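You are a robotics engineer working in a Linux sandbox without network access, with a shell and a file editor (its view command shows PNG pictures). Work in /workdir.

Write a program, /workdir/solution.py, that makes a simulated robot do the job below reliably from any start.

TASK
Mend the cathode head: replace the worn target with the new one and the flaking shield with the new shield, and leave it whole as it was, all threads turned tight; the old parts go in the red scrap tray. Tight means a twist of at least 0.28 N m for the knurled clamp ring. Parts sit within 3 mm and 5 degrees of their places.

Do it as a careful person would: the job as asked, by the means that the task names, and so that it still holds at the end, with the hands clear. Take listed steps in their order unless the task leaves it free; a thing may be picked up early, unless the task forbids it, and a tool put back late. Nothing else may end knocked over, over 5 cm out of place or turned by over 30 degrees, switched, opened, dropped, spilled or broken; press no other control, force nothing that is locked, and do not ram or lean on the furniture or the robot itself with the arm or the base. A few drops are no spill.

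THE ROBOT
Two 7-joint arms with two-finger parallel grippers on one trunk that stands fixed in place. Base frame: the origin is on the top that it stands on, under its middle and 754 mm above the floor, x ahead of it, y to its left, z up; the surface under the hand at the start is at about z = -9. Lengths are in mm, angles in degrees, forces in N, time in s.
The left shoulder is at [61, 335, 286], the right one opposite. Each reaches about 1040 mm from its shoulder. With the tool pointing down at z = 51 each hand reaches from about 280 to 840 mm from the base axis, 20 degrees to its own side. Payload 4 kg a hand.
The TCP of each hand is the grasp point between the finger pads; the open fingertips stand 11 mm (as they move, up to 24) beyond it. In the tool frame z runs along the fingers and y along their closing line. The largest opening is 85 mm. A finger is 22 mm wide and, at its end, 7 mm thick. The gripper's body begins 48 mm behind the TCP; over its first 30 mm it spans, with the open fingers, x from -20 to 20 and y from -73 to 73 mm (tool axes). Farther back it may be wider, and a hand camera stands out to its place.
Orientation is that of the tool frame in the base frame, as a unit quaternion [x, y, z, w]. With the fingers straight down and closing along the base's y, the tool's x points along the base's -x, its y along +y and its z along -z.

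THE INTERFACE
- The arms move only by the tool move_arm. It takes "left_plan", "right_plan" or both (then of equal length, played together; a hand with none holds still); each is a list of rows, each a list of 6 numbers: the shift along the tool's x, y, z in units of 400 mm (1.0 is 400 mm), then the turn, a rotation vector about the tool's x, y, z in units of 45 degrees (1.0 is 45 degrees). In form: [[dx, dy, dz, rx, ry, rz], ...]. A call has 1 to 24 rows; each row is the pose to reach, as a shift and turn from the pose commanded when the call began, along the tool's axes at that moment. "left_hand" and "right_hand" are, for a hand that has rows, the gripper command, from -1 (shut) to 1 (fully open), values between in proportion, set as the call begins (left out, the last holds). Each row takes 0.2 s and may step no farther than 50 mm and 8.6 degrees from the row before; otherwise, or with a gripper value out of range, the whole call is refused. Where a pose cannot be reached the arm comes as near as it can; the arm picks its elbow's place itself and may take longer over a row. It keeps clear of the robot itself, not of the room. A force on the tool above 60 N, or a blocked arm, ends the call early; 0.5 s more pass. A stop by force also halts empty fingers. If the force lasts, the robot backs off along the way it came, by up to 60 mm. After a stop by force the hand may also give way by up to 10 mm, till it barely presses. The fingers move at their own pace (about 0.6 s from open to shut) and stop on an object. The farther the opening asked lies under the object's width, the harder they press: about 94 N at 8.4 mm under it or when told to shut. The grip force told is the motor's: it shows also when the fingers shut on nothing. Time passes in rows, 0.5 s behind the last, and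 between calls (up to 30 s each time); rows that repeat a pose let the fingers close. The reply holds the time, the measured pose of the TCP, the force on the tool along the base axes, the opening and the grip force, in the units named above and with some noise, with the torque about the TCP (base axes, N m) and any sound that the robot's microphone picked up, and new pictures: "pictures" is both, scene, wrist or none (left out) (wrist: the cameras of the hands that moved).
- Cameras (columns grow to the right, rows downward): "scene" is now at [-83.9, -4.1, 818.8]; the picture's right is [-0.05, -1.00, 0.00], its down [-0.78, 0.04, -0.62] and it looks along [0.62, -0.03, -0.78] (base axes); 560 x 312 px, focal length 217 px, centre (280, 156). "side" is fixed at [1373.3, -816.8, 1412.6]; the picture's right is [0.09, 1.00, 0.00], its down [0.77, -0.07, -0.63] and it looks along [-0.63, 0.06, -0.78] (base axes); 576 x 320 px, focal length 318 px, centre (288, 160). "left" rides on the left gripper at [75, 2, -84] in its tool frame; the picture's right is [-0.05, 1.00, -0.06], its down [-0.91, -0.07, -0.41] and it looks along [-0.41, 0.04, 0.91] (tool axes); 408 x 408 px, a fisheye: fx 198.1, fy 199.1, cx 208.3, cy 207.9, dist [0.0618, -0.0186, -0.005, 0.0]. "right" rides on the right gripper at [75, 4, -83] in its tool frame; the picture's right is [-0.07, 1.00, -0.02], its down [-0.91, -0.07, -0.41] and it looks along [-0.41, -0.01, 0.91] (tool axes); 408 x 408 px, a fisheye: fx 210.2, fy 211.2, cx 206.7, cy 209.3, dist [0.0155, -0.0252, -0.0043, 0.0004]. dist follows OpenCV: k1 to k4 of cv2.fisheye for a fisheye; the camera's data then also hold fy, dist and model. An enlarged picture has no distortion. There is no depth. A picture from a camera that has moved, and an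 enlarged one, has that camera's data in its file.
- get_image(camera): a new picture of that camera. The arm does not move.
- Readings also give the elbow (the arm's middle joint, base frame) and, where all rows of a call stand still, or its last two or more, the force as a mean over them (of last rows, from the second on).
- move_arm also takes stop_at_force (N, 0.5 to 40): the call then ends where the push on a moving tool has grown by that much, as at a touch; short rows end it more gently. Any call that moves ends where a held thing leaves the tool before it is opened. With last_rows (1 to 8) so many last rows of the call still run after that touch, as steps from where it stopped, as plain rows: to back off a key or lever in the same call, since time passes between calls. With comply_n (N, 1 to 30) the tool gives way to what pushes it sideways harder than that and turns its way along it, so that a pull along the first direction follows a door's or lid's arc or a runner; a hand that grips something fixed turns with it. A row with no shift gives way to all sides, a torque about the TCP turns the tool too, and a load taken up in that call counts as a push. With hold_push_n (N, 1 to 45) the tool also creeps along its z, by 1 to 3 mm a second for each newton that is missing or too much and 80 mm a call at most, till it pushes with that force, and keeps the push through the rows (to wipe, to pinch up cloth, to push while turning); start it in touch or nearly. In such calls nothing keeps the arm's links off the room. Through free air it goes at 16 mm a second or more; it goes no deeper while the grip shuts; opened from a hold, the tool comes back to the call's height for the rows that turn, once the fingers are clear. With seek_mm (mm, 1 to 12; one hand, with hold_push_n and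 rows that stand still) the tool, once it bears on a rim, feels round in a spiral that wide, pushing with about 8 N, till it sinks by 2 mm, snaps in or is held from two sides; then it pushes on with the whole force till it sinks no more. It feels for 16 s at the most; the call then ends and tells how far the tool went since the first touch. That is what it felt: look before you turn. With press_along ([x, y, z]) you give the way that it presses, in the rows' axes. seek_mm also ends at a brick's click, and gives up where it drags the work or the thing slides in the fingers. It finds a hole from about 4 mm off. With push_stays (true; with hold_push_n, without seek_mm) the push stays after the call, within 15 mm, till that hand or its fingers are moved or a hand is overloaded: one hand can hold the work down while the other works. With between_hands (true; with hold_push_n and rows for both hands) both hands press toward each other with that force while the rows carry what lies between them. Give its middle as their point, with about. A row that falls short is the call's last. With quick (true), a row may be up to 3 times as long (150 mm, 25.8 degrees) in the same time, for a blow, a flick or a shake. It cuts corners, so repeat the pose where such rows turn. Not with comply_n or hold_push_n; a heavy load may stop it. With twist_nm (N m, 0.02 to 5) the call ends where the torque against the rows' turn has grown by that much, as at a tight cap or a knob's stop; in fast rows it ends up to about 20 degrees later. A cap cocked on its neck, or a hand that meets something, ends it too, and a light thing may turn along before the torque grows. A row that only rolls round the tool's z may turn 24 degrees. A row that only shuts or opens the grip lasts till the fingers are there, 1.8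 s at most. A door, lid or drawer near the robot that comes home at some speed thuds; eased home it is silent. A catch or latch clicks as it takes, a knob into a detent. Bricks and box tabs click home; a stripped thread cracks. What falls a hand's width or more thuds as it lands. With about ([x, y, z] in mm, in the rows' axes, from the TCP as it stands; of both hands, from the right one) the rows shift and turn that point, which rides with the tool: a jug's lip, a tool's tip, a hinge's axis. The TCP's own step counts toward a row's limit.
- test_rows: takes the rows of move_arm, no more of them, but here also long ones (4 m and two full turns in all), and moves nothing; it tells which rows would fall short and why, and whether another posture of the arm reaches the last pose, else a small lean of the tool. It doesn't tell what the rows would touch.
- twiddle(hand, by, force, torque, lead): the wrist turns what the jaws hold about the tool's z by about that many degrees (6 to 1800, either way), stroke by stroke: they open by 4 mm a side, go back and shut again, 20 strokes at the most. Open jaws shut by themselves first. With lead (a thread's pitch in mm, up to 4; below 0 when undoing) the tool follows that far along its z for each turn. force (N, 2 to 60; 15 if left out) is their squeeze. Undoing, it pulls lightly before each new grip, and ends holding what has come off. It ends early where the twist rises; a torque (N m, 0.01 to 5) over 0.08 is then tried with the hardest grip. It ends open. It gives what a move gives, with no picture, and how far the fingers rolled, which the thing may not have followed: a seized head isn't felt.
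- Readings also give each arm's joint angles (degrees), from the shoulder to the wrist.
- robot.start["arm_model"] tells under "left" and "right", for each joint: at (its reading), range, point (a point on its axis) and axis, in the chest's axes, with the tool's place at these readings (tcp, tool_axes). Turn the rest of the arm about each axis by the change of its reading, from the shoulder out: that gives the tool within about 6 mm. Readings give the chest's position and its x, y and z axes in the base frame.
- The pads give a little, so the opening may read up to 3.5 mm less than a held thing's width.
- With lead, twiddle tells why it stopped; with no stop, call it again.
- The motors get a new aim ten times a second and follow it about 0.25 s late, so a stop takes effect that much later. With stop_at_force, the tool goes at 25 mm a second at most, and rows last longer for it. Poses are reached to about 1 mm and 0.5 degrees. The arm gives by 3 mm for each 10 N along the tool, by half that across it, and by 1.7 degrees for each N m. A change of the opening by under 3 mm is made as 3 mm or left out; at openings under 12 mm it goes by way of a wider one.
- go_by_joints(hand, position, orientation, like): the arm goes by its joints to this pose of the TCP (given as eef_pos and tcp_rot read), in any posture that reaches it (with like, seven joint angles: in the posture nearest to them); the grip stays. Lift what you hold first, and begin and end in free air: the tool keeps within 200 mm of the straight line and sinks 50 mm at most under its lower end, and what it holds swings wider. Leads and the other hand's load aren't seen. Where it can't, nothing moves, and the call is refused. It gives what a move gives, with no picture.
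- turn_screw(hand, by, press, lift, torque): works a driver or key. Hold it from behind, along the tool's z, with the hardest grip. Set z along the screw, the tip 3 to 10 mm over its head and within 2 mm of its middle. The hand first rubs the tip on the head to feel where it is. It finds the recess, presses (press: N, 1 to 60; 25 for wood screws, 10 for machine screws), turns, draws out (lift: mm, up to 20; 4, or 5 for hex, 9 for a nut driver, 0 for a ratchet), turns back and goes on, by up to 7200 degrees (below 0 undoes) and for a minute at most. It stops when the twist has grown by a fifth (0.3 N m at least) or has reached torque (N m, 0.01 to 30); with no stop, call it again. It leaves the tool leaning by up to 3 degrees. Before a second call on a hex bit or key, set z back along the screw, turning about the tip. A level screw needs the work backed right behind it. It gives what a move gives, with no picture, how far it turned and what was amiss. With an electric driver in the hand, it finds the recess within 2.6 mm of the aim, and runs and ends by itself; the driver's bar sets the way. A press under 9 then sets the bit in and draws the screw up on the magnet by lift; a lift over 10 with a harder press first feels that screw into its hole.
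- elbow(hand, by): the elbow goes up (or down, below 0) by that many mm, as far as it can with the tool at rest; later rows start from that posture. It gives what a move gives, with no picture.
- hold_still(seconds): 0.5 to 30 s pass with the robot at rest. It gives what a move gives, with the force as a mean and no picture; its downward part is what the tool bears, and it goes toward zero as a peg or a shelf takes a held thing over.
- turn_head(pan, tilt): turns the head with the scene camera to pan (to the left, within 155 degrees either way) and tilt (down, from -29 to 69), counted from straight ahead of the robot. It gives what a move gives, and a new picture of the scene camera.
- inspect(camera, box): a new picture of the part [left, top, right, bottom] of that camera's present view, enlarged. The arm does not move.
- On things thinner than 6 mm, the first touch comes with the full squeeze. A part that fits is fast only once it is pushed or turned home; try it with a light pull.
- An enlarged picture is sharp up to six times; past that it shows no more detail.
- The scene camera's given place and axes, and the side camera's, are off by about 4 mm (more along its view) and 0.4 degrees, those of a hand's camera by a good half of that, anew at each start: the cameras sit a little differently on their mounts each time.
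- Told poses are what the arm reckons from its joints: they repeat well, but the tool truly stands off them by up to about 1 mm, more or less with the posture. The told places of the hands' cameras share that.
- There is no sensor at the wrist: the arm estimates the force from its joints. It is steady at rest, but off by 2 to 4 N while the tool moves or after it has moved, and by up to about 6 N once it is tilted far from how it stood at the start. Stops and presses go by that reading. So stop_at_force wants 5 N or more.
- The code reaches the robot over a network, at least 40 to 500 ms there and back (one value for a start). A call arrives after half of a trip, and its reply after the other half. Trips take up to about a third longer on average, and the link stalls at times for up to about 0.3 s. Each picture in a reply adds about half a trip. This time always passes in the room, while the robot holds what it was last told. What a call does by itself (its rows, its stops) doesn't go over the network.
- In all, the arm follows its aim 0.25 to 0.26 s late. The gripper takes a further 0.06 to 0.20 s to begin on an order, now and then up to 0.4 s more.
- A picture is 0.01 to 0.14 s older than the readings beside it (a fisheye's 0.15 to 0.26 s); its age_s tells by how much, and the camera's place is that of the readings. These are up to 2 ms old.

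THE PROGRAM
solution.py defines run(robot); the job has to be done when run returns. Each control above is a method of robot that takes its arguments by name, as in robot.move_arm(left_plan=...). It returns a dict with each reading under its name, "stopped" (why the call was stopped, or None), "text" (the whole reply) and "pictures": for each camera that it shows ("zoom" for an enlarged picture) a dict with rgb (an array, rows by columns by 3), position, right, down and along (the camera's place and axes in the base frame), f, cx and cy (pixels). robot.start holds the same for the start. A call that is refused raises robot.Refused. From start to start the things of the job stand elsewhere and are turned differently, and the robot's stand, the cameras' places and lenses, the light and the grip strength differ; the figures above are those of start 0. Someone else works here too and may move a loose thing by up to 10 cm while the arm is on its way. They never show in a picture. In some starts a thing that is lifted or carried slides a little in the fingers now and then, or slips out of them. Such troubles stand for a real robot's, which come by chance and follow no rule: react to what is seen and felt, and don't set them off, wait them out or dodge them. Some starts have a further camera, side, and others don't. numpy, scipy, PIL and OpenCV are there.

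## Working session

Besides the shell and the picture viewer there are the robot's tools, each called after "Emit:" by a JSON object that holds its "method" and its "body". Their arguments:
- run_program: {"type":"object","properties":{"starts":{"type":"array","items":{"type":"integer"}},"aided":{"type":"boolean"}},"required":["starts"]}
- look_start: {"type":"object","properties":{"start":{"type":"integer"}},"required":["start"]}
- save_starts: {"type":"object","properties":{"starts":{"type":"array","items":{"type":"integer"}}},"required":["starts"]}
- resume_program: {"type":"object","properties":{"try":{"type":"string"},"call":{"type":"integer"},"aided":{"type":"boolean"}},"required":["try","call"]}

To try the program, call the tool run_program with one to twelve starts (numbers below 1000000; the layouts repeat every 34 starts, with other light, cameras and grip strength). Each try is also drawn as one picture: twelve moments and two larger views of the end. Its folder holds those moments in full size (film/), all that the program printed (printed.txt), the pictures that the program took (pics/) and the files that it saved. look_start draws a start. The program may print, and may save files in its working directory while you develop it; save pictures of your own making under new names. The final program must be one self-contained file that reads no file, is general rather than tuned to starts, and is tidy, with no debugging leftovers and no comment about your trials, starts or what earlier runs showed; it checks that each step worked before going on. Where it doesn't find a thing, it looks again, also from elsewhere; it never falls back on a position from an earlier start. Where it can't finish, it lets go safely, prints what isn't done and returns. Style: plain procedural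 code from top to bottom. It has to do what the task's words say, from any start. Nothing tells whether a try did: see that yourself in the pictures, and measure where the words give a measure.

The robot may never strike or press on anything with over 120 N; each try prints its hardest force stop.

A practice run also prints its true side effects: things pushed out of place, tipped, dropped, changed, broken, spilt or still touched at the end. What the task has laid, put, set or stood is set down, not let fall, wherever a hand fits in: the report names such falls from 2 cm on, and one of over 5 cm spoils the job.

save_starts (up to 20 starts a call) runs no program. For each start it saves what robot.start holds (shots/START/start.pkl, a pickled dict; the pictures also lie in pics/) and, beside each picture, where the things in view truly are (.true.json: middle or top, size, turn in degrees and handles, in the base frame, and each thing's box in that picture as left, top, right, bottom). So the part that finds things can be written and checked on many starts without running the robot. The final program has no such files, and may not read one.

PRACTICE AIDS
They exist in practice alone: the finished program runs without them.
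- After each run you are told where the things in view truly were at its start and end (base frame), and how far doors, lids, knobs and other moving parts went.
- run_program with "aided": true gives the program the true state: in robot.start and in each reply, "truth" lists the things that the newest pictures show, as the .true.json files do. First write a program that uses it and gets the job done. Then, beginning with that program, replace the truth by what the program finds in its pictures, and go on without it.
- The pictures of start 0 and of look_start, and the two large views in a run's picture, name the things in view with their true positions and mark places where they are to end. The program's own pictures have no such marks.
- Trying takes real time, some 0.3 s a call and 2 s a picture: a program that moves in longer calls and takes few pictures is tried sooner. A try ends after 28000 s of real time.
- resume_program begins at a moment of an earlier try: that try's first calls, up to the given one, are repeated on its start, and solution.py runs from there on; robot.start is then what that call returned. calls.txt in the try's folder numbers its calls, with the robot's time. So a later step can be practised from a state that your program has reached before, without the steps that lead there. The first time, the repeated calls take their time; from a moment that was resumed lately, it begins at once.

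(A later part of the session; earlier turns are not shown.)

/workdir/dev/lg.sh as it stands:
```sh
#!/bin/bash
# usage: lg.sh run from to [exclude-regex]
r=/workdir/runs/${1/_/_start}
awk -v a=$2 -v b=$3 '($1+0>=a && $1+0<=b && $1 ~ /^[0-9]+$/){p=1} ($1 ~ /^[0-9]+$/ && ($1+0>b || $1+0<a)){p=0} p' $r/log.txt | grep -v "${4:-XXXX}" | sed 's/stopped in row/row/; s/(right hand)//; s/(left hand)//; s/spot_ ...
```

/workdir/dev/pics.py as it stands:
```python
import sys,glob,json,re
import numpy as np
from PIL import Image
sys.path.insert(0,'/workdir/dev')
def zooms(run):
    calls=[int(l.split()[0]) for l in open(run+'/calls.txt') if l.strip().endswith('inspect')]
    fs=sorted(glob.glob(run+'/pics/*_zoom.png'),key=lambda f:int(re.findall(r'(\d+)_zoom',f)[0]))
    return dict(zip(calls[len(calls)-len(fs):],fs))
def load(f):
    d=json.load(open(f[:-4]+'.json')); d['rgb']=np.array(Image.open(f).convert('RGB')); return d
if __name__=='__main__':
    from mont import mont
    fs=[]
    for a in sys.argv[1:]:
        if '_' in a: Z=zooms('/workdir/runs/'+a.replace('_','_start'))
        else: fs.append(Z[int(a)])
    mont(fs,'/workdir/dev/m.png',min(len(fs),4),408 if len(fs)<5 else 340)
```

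```bash
cd /workdir && W=190 dev/lg.sh 021_29 128 213 "plan_grip\|_han" | head -90
```

```text
 128 284 worn target [844.68 -254.9 17.28] 40 -> True [845.2 -256.71 12.81] tilt 0.0 q [1.0] TRUE [845.0, -256.0] [4.0, 16.0] tilt 0 yaw -18.0
 128 284 > mount new target 1.00
 128 284 > sight right new target
 130 287 new target [475.97 -226.04 12.57] 40 -> True [470.8 -220.2 11.2] tilt 1.8 q [1.0] TRUE [471.0, -220.0] [0.0, 12.0] tilt 0 yaw -28.0
 130 287 > fetch right new target head
 132 293 new target [470.8 -220.2 11.2] 16 -> True [471.24 -219.62 12.19] tilt 0.2 q [0.97] TRUE [471.0, -220.0] [0.0, 12.0] tilt 0 yaw -28.0
 134 294 move {'stop_at_f': '8'} [471.0, -219.4, 28.0] R(az30,lean0.3) F [0.1, 1.6, 1.0] T 0.39 w 53.6 g 0.2 
 137 299 measure_hold right -> True (new target,[-0.13 -0.31 16.08],[0.01 -0.01 -1. ]) q [0.93] w 40.3
 140 306 measure_hold right -> True (new target,[4.33 -0.33 11.39],[0.49 0.01 -0.87]) q [0.9] w 40.0
 142 310 measure_hold right -> True (new target,[3.95 -0.5 11.74],[0.53 0. -0.85]) q [0.83] w 40.0
 144 313 measure_hold right -> True (new target,[4.07 -0.44 11.65],[0.52 0. -0.85]) q [0.88] w 40.0
 145 313 head [726.35 -119.78 15.94] 12 -> True [726.39 -119.76 15.68] tilt 0.1 q [0.85] TRUE [727.0, -120.0] [0.0, 45.0] tilt 0 yaw -6.0
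 148 317 move {'stop_at_f': '6'} [717.5, -123.3, 69.9] R(az17,lean31.6) F [0.4, 1.7, 1.7] T 0.2 w 40.0 g 27.1 row 4 : FORCE
 148 318 lower_onto_head right new target [0. 0. 0.] -> 6.65 
 150 320 measure_hold right -> True (new target,[3.72 -0.38 11.7 ],[0.53 0. -0.85]) q [0.83] w 40.0
 151 320 head [726.39 -119.76 15.68] 12 -> True [726.14 -119.71 15.62] tilt 0.1 q [0.83] TRUE [727.0, -120.0] [0.0, 45.0] tilt 0 yaw -6.0
 154 324 move {'stop_at_f': '6'} [716.9, -122.8, 69.7] R(az18,lean32.0) F [-0.4, 0.2, 0.4] T 0.2 w 40.0 g 26.6 row 5 : FORCE
 154 326 lower_onto_head right new target [0. 0. 0.] -> 6.34 
 156 328 measure_hold right -> True (new target,[4.67 -0.73 12.29],[0.69 -0.05 -0.72]) q [0.86] w 40.0
 158 331 measure_hold right -> True (new target,[4.46 -0.24 12.99],[0.72 -0.03 -0.69]) q [0.92] w 40.0
 160 334 measure_hold right -> True (new target,[4.21 -0.31 12.08],[0.62 -0.1 -0.78]) q [0.93] w 40.0
 161 334 head [726.14 -119.71 15.62] 12 -> True [726.28 -120.3 15.67] tilt 0.2 q [0.8] TRUE [727.0, -120.0] [0.0, 45.0] tilt 0 yaw -6.0
 164 338 move {'stop_at_f': '6'} [717.2, -124.5, 71.8] R(az15,lean38.7) F [-0.7, -0.1, 2.5] T 0.1 w 40.0 g 26.5 row 5 : FORCE
 164 340 lower_onto_head right new target [0.9 0. 0. ] -> 9.56 
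 166 342 measure_hold right -> True (new target,[4.84 -0.62 12.09],[0.75 -0.07 -0.66]) q [0.88] w 40.0
 168 345 measure_hold right -> True (new target,[4.16 -0.43 12.09],[0.64 -0.09 -0.76]) q [0.86] w 40.0
 170 347 measure_hold right -> True (new target,[3.85 -0.33 11.74],[0.53 0. -0.85]) q [0.93] w 40.0
 171 347 head [726.28 -120.3 15.67] 12 -> True [726.12 -120.27 15.46] tilt 0.1 q [0.8] TRUE [727.0, -120.0] [0.0, 45.0] tilt 0 yaw -6.0
 174 352 move {'stop_at_f': '6'} [715.2, -123.9, 68.8] R(az17,lean31.5) F [-2.3, -1.0, 0.4] T 0.31 w 40.0 g 26.7 row 4 : FORCE
 174 354 lower_onto_head right new target [-0.9 0. 0. ] -> 5.56 
 176 356 measure_hold right -> True (new target,[3.94 -0.5 12.11],[0.55 -0.02 -0.84]) q [0.91] w 40.0
 177 356 head [726.12 -120.27 15.46] 12 -> True [726.24 -119.84 15.66] tilt 0.1 q [0.83] TRUE [727.0, -120.0] [0.0, 45.0] tilt 0 yaw -6.0
 180 360 move {'stop_at_f': '6'} [717.1, -122.3, 70.5] R(az17,lean33.4) F [0.1, 0.9, 1.7] T 0.2 w 40.0 g 26.7 row 5 : FORCE
 180 361 lower_onto_head right new target [0. 0.9 0. ] -> 7.13 
 182 363 measure_hold right -> True (new target,[4.76 -0.38 12.37],[0.76 -0.03 -0.66]) q [0.85] w 40.0
 184 366 measure_hold right -> True (new target,[4.2 -0.35 12.59],[0.7 -0.03 -0.71]) q [0.84] w 40.0
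 186 369 measure_hold right -> True (new target,[4.12 -0.4 11.9 ],[0.56 -0.05 -0.83]) q [0.91] w 40.0
 187 369 head [726.24 -119.84 15.66] 12 -> True [726.35 -120.03 15.67] tilt 0.2 q [0.8] TRUE [727.0, -120.0] [0.0, 45.0] tilt 0 yaw -6.0
 190 373 move {'stop_at_f': '6'} [717.3, -125.5, 69.1] R(az16,lean34.3) F [-0.3, -0.8, 1.3] T 0.26 w 40.0 g 26.2 row 4 : FORCE
 190 375 lower_onto_head right new target [-0. -0.9 0. ] -> 6.16 
 190 375 > release right
 193 378 head [726.35 -120.03 15.67] 14 -> True [726.04 -120.21 15.52] tilt 0.1 q [0.77] TRUE [727.0, -120.0] [0.0, 45.0] tilt 0 yaw -6.0
 193 378 seat_error right new target -> (6.52,1.75,2.77) 
Trying again: the new target does not sit in its place
 193 378 > mount new target 1.00
 193 378 > sight right new target
 195 382 new target [727.82 -120.56 61.83] 40 -> True [726.4 -120.44 61.9 ] tilt 12.3 q [0.88] TRUE [727.0, -120.0] [43.0, 55.0] tilt 0 yaw -44.0
 195 382 > fetch right new target head
 197 387 new target [726.4 -120.44 61.9 ] 16 -> True [726.45 -119.79 55.32] tilt 0.4 q [1.0] TRUE [727.0, -120.0] [43.0, 55.0] tilt 0 yaw -44.0
 199 390 new target [726.45 -119.79 55.32] 16 -> True [726.63 -119.7 55.43] tilt 0.3 q [0.97] TRUE [727.0, -120.0] [43.0, 55.0] tilt 0 yaw -44.0
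 201 392 move {'stop_at_f': '8'} [726.6, -120.0, 69.9] R(az18,lean0.3) F [0.4, 0.9, 0.4] T 0.2 w 54.4 g 0.0 
 204 397 measure_hold right -> True (new target,[-0.1 -0.69 14.77],[0.01 -0. -1. ]) q [0.9] w 40.3
 206 400 measure_hold right -> True (new target,[-0.09 -0.48 14.19],[0.01 -0. -1. ]) q [0.9] w 40.3
 207 400 head [726.04 -120.21 15.52] 12 -> True [726.37 -119.75 15.94] tilt 0.2 q [0.71] TRUE [727.0, -120.0] [0.0, 45.0] tilt 0 yaw -6.0
 210 403 move {'stop_at_f': '6'} [727.0, -120.1, 69.9] R(az18,lean0.3) F [0.3, 1.4, -0.3] T 0.25 w 40.3 g 22.9 row 6 : FORCE
 210 405 lower_onto_head right new target [0. 0. 0.] -> -0.01 
 210 405 > release right
 213 409 head [726.37 -119.75 15.94] 14 -> True [726.46 -119.94 15.73] tilt 0.2 q [0.91] TRUE [727.0, -120.0] [0.0, 45.0] tilt 0 yaw -6.0
 213 409 seat_error right new target -> (-0.23,0.46,0.30) 
 213 409 > mount clamp ring 5.00
 213 409 > sight right clamp ring
```

```bash
cd /workdir && W=190 dev/lg.sh 021_29 279 302 "plan_grip\|_han" | head -40; grep -c lower_onto runs/01[678]*/log.txt runs/021*/log.txt | tr '\n' ' ' | sed 's/runs.//g;s/.log.txt//g'; python dev/pics.py 021_29 $(grep "inspect" runs/021_start29/calls.txt | awk '$1>286 && $1<312{print $1}' | head -8)
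```

```text
 279 562 > mount new shield 4.00
 279 562 > sight right new shield
 281 566 new shield [498.69 -143.7 47.77] 40 -> False TRUE [559.0, -194.0] [-11.0, 75.0] tilt 90 yaw 123.0
 282 566 new shield [498.69 -143.7 47.77] 130 -> False TRUE [559.0, -194.0] [-11.0, 75.0] tilt 90 yaw 123.0
 284 569 new shield [498.69 -143.7 73.03] 175 180 -> False TRUE [559.0, -194.0] [-11.0, 75.0] tilt 90 yaw 123.0
 286 578 new shield [498.69 -143.7 73.03] 175 180 -> False TRUE [559.0, -194.0] [-11.0, 75.0] tilt 90 yaw 123.0
 288 589 new shield [498.69 -143.7 73.03] 175 180 -> False TRUE [559.0, -194.0] [-11.0, 75.0] tilt 90 yaw 123.0
 290 599 new shield [465.38 -89.7 73.03] 175 180 -> False TRUE [559.0, -194.0] [-11.0, 75.0] tilt 90 yaw 123.0
 292 609 new shield [465.38 -89.7 73.03] 175 180 -> False TRUE [559.0, -194.0] [-11.0, 75.0] tilt 90 yaw 123.0
 294 616 new shield [465.38 -89.7 73.03] 175 180 -> False TRUE [559.0, -194.0] [-11.0, 75.0] tilt 90 yaw 123.0
 296 626 new shield [698.54 -146.57 73.03] 175 180 -> False TRUE [559.0, -194.0] [-11.0, 75.0] tilt 90 yaw 123.0
 298 635 new shield [698.54 -146.57 73.03] 175 180 -> False TRUE [559.0, -194.0] [-11.0, 75.0] tilt 90 yaw 123.0
 300 644 new shield [698.54 -146.57 73.03] 175 180 -> False TRUE [559.0, -194.0] [-11.0, 75.0] tilt 90 yaw 123.0
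 302 654 new shield [408.51 -322.87 73.03] 175 180 -> False TRUE [559.0, -194.0] [-11.0, 75.0] tilt 90 yaw 123.0
016_start0:0 016_start1:3 016_start11:3 016_start7:3 017_start0:6 017_start12:3 017_start13:3 017_start24:3 018_start0:3 018_start10:3 018_start14:3 018_start15:3 018_start16:3 018_start17:3 018_start19:3 018_start2:3 018_start20:3 018_start3:3 018_start6:3 018_start8:3 021_start21:0 021_start23:3 021_start25:3 021_start26:3 021_start27:3 021_start28:3 021_start29:8 021_start30:3 021_start31:3 021_start32:3 021_start38:0 021_start39:3 
```

View /workdir/dev/m.png

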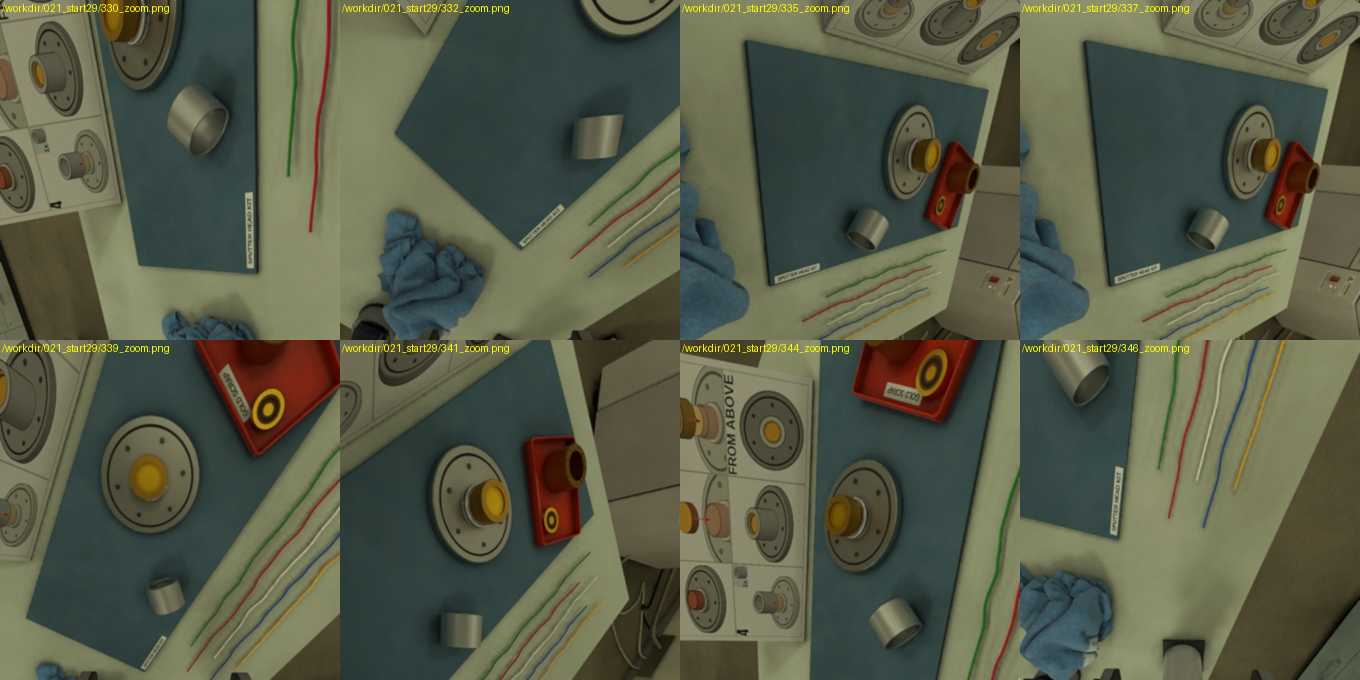

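```bash
cd /workdir && ls runs/021_start29/pics | head -8; python dev/pics.py 021_29 $(grep "inspect" runs/021_start29/calls.txt | awk '$1>125 && $1<146{print $1}' | head -8)
```

```text
000_left.json
000_left.png
000_right.json
000_right.png
000_scene.json
000_scene.png
000_side.json
000_side.png
```

View /workdir/dev/m.png

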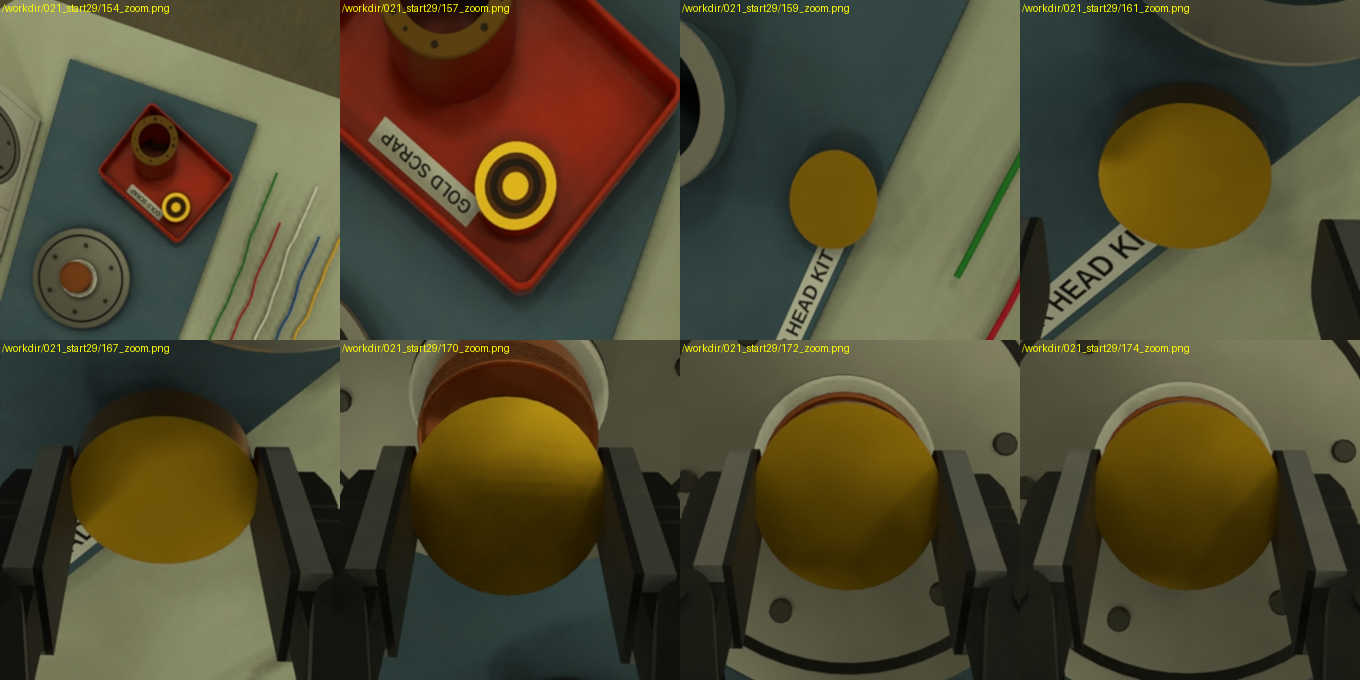

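View /workdir/runs/021_start29/film.png

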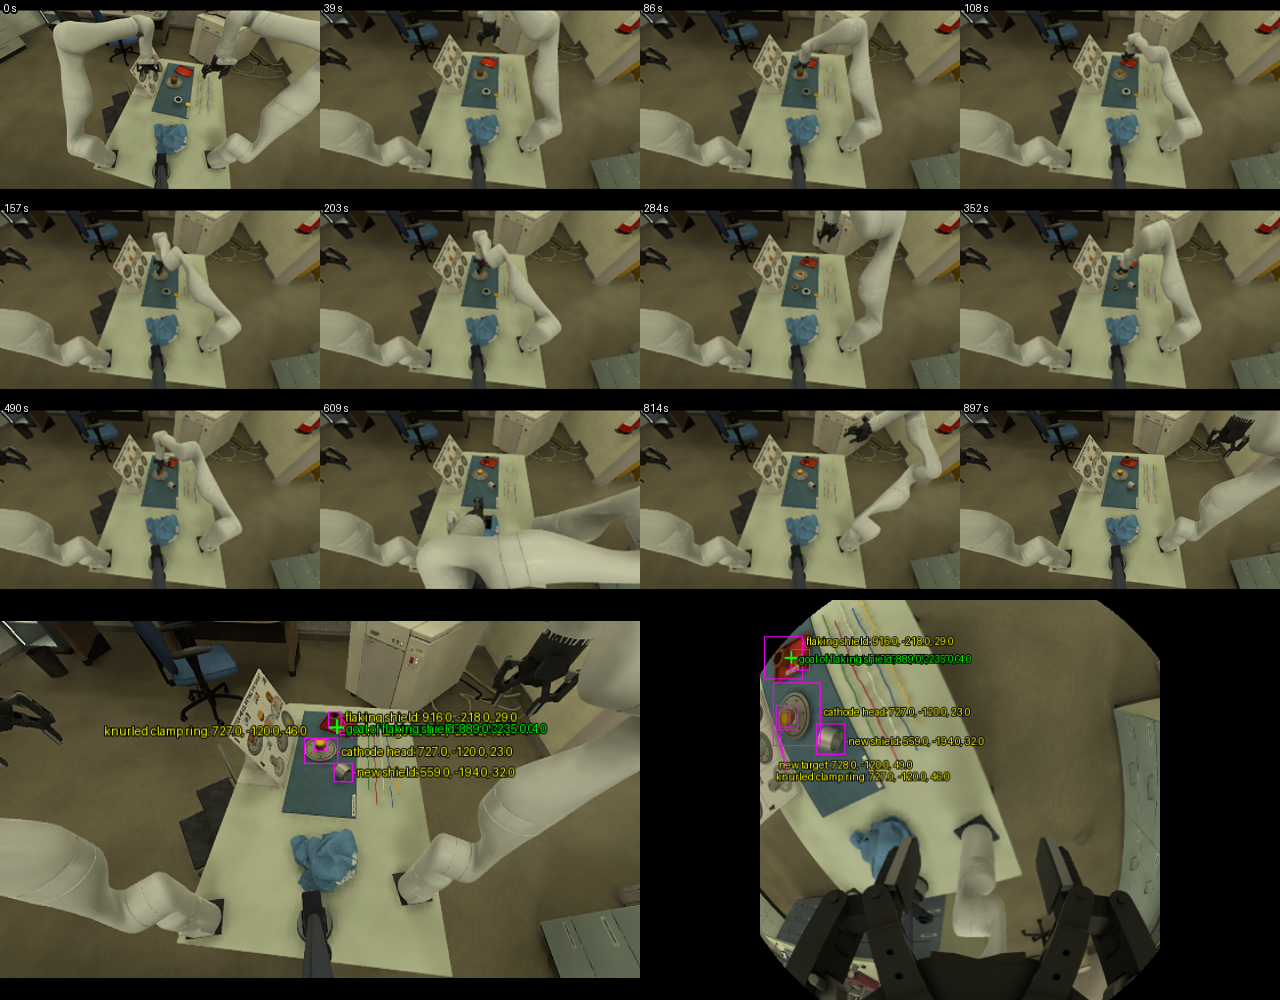

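```bash
cd /workdir && for f in $(grep -l "not in the fingers" runs/01[678]*/log.txt runs/021*/log.txt); do echo $f; grep -B4 "not in the fingers" $f | grep "left the tool\|_han\|Trying" | sed 's/F \[.*\] T [-0-9.]*//; s/  */ /g; s/; the comm.*//' | cut -c1-150; done; W=190 dev/lg.sh 021_31 26 46 "plan_grip\|_han"; W=190 dev/lg.sh 021_26 26 136 | grep "sight_tray\|stop_at_f': '6\|TRUE.*" | grep -v " head \["
```

```text
runs/016_start0/log.txt
 159 326 move {} [757.9, -95.2, 77.7] R(az19,lean6.0) w 32.4 g 0.2 stopped in row 6 (right hand): the held thing left the tool
 160 328 move {'right_han': '0.19'} [757.9, -95.2, 77.6] R(az19,lean6.1) w 50.4 g 0.1 
Trying again: the worn target is not in the fingers
runs/017_start0/log.txt
 104 219 move {} [712.2, -74.9, 86.0] R(az21,lean0.3) w 44.4 g 0.4 stopped in row 5 (right hand): the held thing left the tool
 105 221 move {'right_han': '0.47'} [712.4, -75.2, 86.1] R(az21,lean0.3) w 62.4 g 0.1 
Trying again: the clamp ring is not in the fingers
 139 274 move {} [798.5, -108.2, 54.2] R(az-2,lean12.7) w 33.1 g 0.0 stopped in row 9 (right hand): the held thing left the tool
 140 277 move {'right_han': '0.19'} [798.6, -108.3, 54.2] R(az-2,lean12.8) w 51.1 g 0.2 
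Trying again: the worn target is not in the fingers
 169 324 move {'right_han': '-0.23'} [487.7, -86.8, 26.0] R(az30,lean0.2) w 36.7 g 37.2 
 170 325 move {} [488.0, -86.0, 42.7] R(az30,lean0.2) w 31.9 g 0.0 stopped in row 4 (right hand): the held thing left the tool
 171 326 move {'right_han': '0.19'} [488.0, -86.1, 42.5] R(az30,lean0.2) w 49.9 g 0.0 
Trying again: the new target is not in the fingers
runs/018_start0/log.txt
 143 285 move {'right_han': '-0.23'} [488.3, -87.0, 24.7] R(az29,lean0.1) w 37.2 g 37.1 
 144 287 move {} [488.3, -87.4, 40.7] R(az29,lean0.2) w 31.9 g 0.0 stopped in row 5 (right hand): the held thing left the tool
 145 288 move {'right_han': '0.19'} [488.3, -87.3, 40.7] R(az29,lean0.2) w 51.1 g 0.1 
Trying again: the new target is not in the fingers
runs/018_start8/log.txt
 164 340 move {'left_hand': '-0.16'} [662.4, -47.9, 27.5] R(az-32,lean0.5) w 40.5 g 30.6 
 165 341 move {} [662.7, -47.8, 43.2] R(az-32,lean0.4) w 35.5 g 0.6 stopped in row 5 (left hand): the held thing left the tool
 166 343 move {'left_hand': '0.26'} [662.8, -47.7, 43.1] R(az-32,lean0.4) w 53.6 g 0.0 
Trying again: the new target is not in the fingers
runs/021_start23/log.txt
 164 326 move {'left_hand': '0.13'} [564.9, 98.4, 31.3] R(az-25,lean0.5) w 53.2 g 48.5 
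 167 329 move {} [645.9, 71.7, 74.0] R(az-24,lean0.5) w 48.3 g 0.1 stopped in row 8 (left hand): the held thing left the tool
 168 331 move {'left_hand': '0.56'} [646.0, 71.6, 73.8] R(az-24,lean0.4) w 66.5 g 0.0 
Trying again: the clamp ring is not in the fingers
runs/021_start25/log.txt
 140 300 move {'right_han': '-0.29'} [555.4, -136.0, 27.3] R(az21,lean0.1) w 35.2 g 19.9 
 143 303 move {} [618.2, -113.3, 52.9] R(az21,lean0.0) w 30.4 g 0.1 stopped in row 7 (right hand): the held thing left the tool
 144 305 move {'right_han': '0.13'} [618.2, -113.2, 52.8] R(az21,lean0.2) w 48.4 g 0.1 
Trying again: the new target is not in the fingers
runs/021_start26/log.txt
 161 304 move {'right_han': '0.01'} [370.6, -124.9, 34.3] R(az33,lean0.3) w 47.6 g 24.4 
 162 306 move {} [370.3, -124.8, 51.0] R(az33,lean0.1) w 43.1 g 0.0 stopped in row 5 (right hand): the held thing left the tool
 163 307 move {'right_han': '0.44'} [370.3, -124.8, 50.9] R(az33,lean0.1) w 61.3 g 0.1 
Trying again: the clamp ring is not in the fingers
runs/021_start30/log.txt
 92 202 move {'right_han': '-0.03'} [708.7, -39.7, 62.2] R(az24,lean0.4) w 46.3 g 27.8 
 94 205 move {'stop_at_f': '10'} [710.0, -40.0, 76.4] R(az24,lean0.4) w 41.5 g 0.2 stopped in row 6 (right hand): the held thing left the tool
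 95 208 move {'right_han': '0.40'} [710.0, -40.1, 76.1] R(az24,lean0.3) w 59.5 g 0.0 
Trying again: the clamp ring is not in the fingers
 26 67 calibrate left -> None trim [-0.97 1.61 2.09 -0.04 -0.02 0.02] scale 1.0182 floor 2.3 bal [0.96 0.94 1.12]
 26 67 > scrap flaking shield
 28 70 sight_tray left -> None {[917.77 42.12 0. ],[82.51 62.96],176.82}
 28 70 > sight left head
 30 73 head [713.11 40.95 16.6 ] 40 -> True [713.43 40.68 16.12] tilt 0.0 q [1.0] TRUE [713.0, 41.0] [3.0, 45.0] tilt 0 yaw 16.0
 30 73 > move_part flaking shield tray
 30 73 > fetch left flaking shield tray
 32 80 flaking shield [713.42 40.7 62.04] 16 -> True [713.97 41.1 62.96] tilt 6.0 q [0.92] TRUE [713.0, 41.0] [17.0, 63.0] tilt 0 yaw 16.0
 34 83 flaking shield [713.97 41.1 62.96] 16 -> True [713.49 40.72 63.48] tilt 0.9 q [0.97] TRUE [713.0, 41.0] [17.0, 63.0] tilt 0 yaw 16.0
 36 86 flaking shield [713.49 40.72 63.48] 16 -> True [713.92 40.35 62.88] tilt 6.4 q [0.95] TRUE [713.0, 41.0] [17.0, 63.0] tilt 0 yaw 16.0
 38 89 flaking shield [713.92 40.35 62.88] 16 -> True [713.44 40.57 63.52] tilt 0.7 q [1.0] TRUE [713.0, 41.0] [17.0, 63.0] tilt 0 yaw 16.0
 40 92 flaking shield [713.44 40.57 63.52] 16 -> True [714.06 40.98 62.63] tilt 6.0 q [0.91] TRUE [713.0, 41.0] [17.0, 63.0] tilt 0 yaw 16.0
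Trying again: the flaking shield could not be made out from close by
 40 92 > scrap flaking shield
 42 95 sight_tray left -> None {[917.9 41.9 0. ],[82.51 62.89],176.82}
 42 95 > sight left head
 44 97 head [713.43 40.68 16.12] 40 -> True [713.49 40.8 16.49] tilt 0.0 q [1.0] TRUE [713.0, 41.0] [3.0, 45.0] tilt 0 yaw 16.0
 44 97 > move_part flaking shield tray
 44 97 > fetch left flaking shield tray
 46 104 flaking shield [713.49 40.81 62.41] 16 -> True [714.09 40.55 62.71] tilt 6.2 q [0.91] TRUE [713.0, 41.0] [17.0, 63.0] tilt 0 yaw 16.0
 28 70 sight_tray right -> None {[499.71 -479.8 0. ],[89.97 61.8 ],120.26}
 32 79 flaking shield [409.97 -267.66 64.15] 16 -> True [410.16 -268. 64.46] tilt 0.1 q [0.92] TRUE [410.0, -268.0] [21.0, 64.0] tilt 0 yaw -73.0
 46 101 move {'stop_at_f': '6'} [532.3, -511.1, 49.0] R(az-21,lean0.3) F [0.2, 1.0, 1.6] T 0.17 w 56.3 g 39.3 row 8 : FORCE
 51 111 sight_tray right -> None {[496.72 -475.39 0. ],[89.88 61.71],120.26}
 53 113 flaking shield [532.45 -511.17 54.54] 40 -> True [535.68 -516.78 54.12] tilt 3.1 q [0.86] TRUE [536.0, -517.0] [11.0, 54.0] tilt 0 yaw -104.0
 98 203 clamp ring [409.5 -268.91 59.46] 16 -> True [411.25 -268.9 62.32] tilt 0.9 q [0.79] TRUE [411.0, -269.0] [41.0, 62.0] tilt 0 yaw 167.0
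 109 218 move {'stop_at_f': '6'} [371.7, -124.0, 34.6] R(az33,lean0.2) F [1.1, 0.5, 3.7] T 0.12 w 47.6 g 24.0 row 9 : FORCE
 114 229 sight_tray right -> None {[496.83 -474.96 0. ],[90.04 61.9 ],120.47}
 118 237 worn target [410.98 -268.38 56.39] 16 -> True [410.38 -268.84 56.13] tilt 0.1 q [0.98] TRUE [410.0, -269.0] [46.0, 56.0] tilt 0 yaw -73.0
 129 252 move {'stop_at_f': '6'} [457.0, -442.9, 42.5] R(az-16,lean19.8) F [1.3, 1.1, 1.9] T 0.08 w 36.1 g 24.0 row 9 : FORCE
 134 262 sight_tray right -> None {[496.86 -474.87 0. ],[89.92 61.78],120.47}
 136 264 worn target [451.69 -441.76 26.69] 40 -> True [450.02 -441.28 19.92] tilt 6.0 q [1.0] TRUE [450.0, -441.0] [11.0, 22.0] tilt 0 yaw -98.0
```

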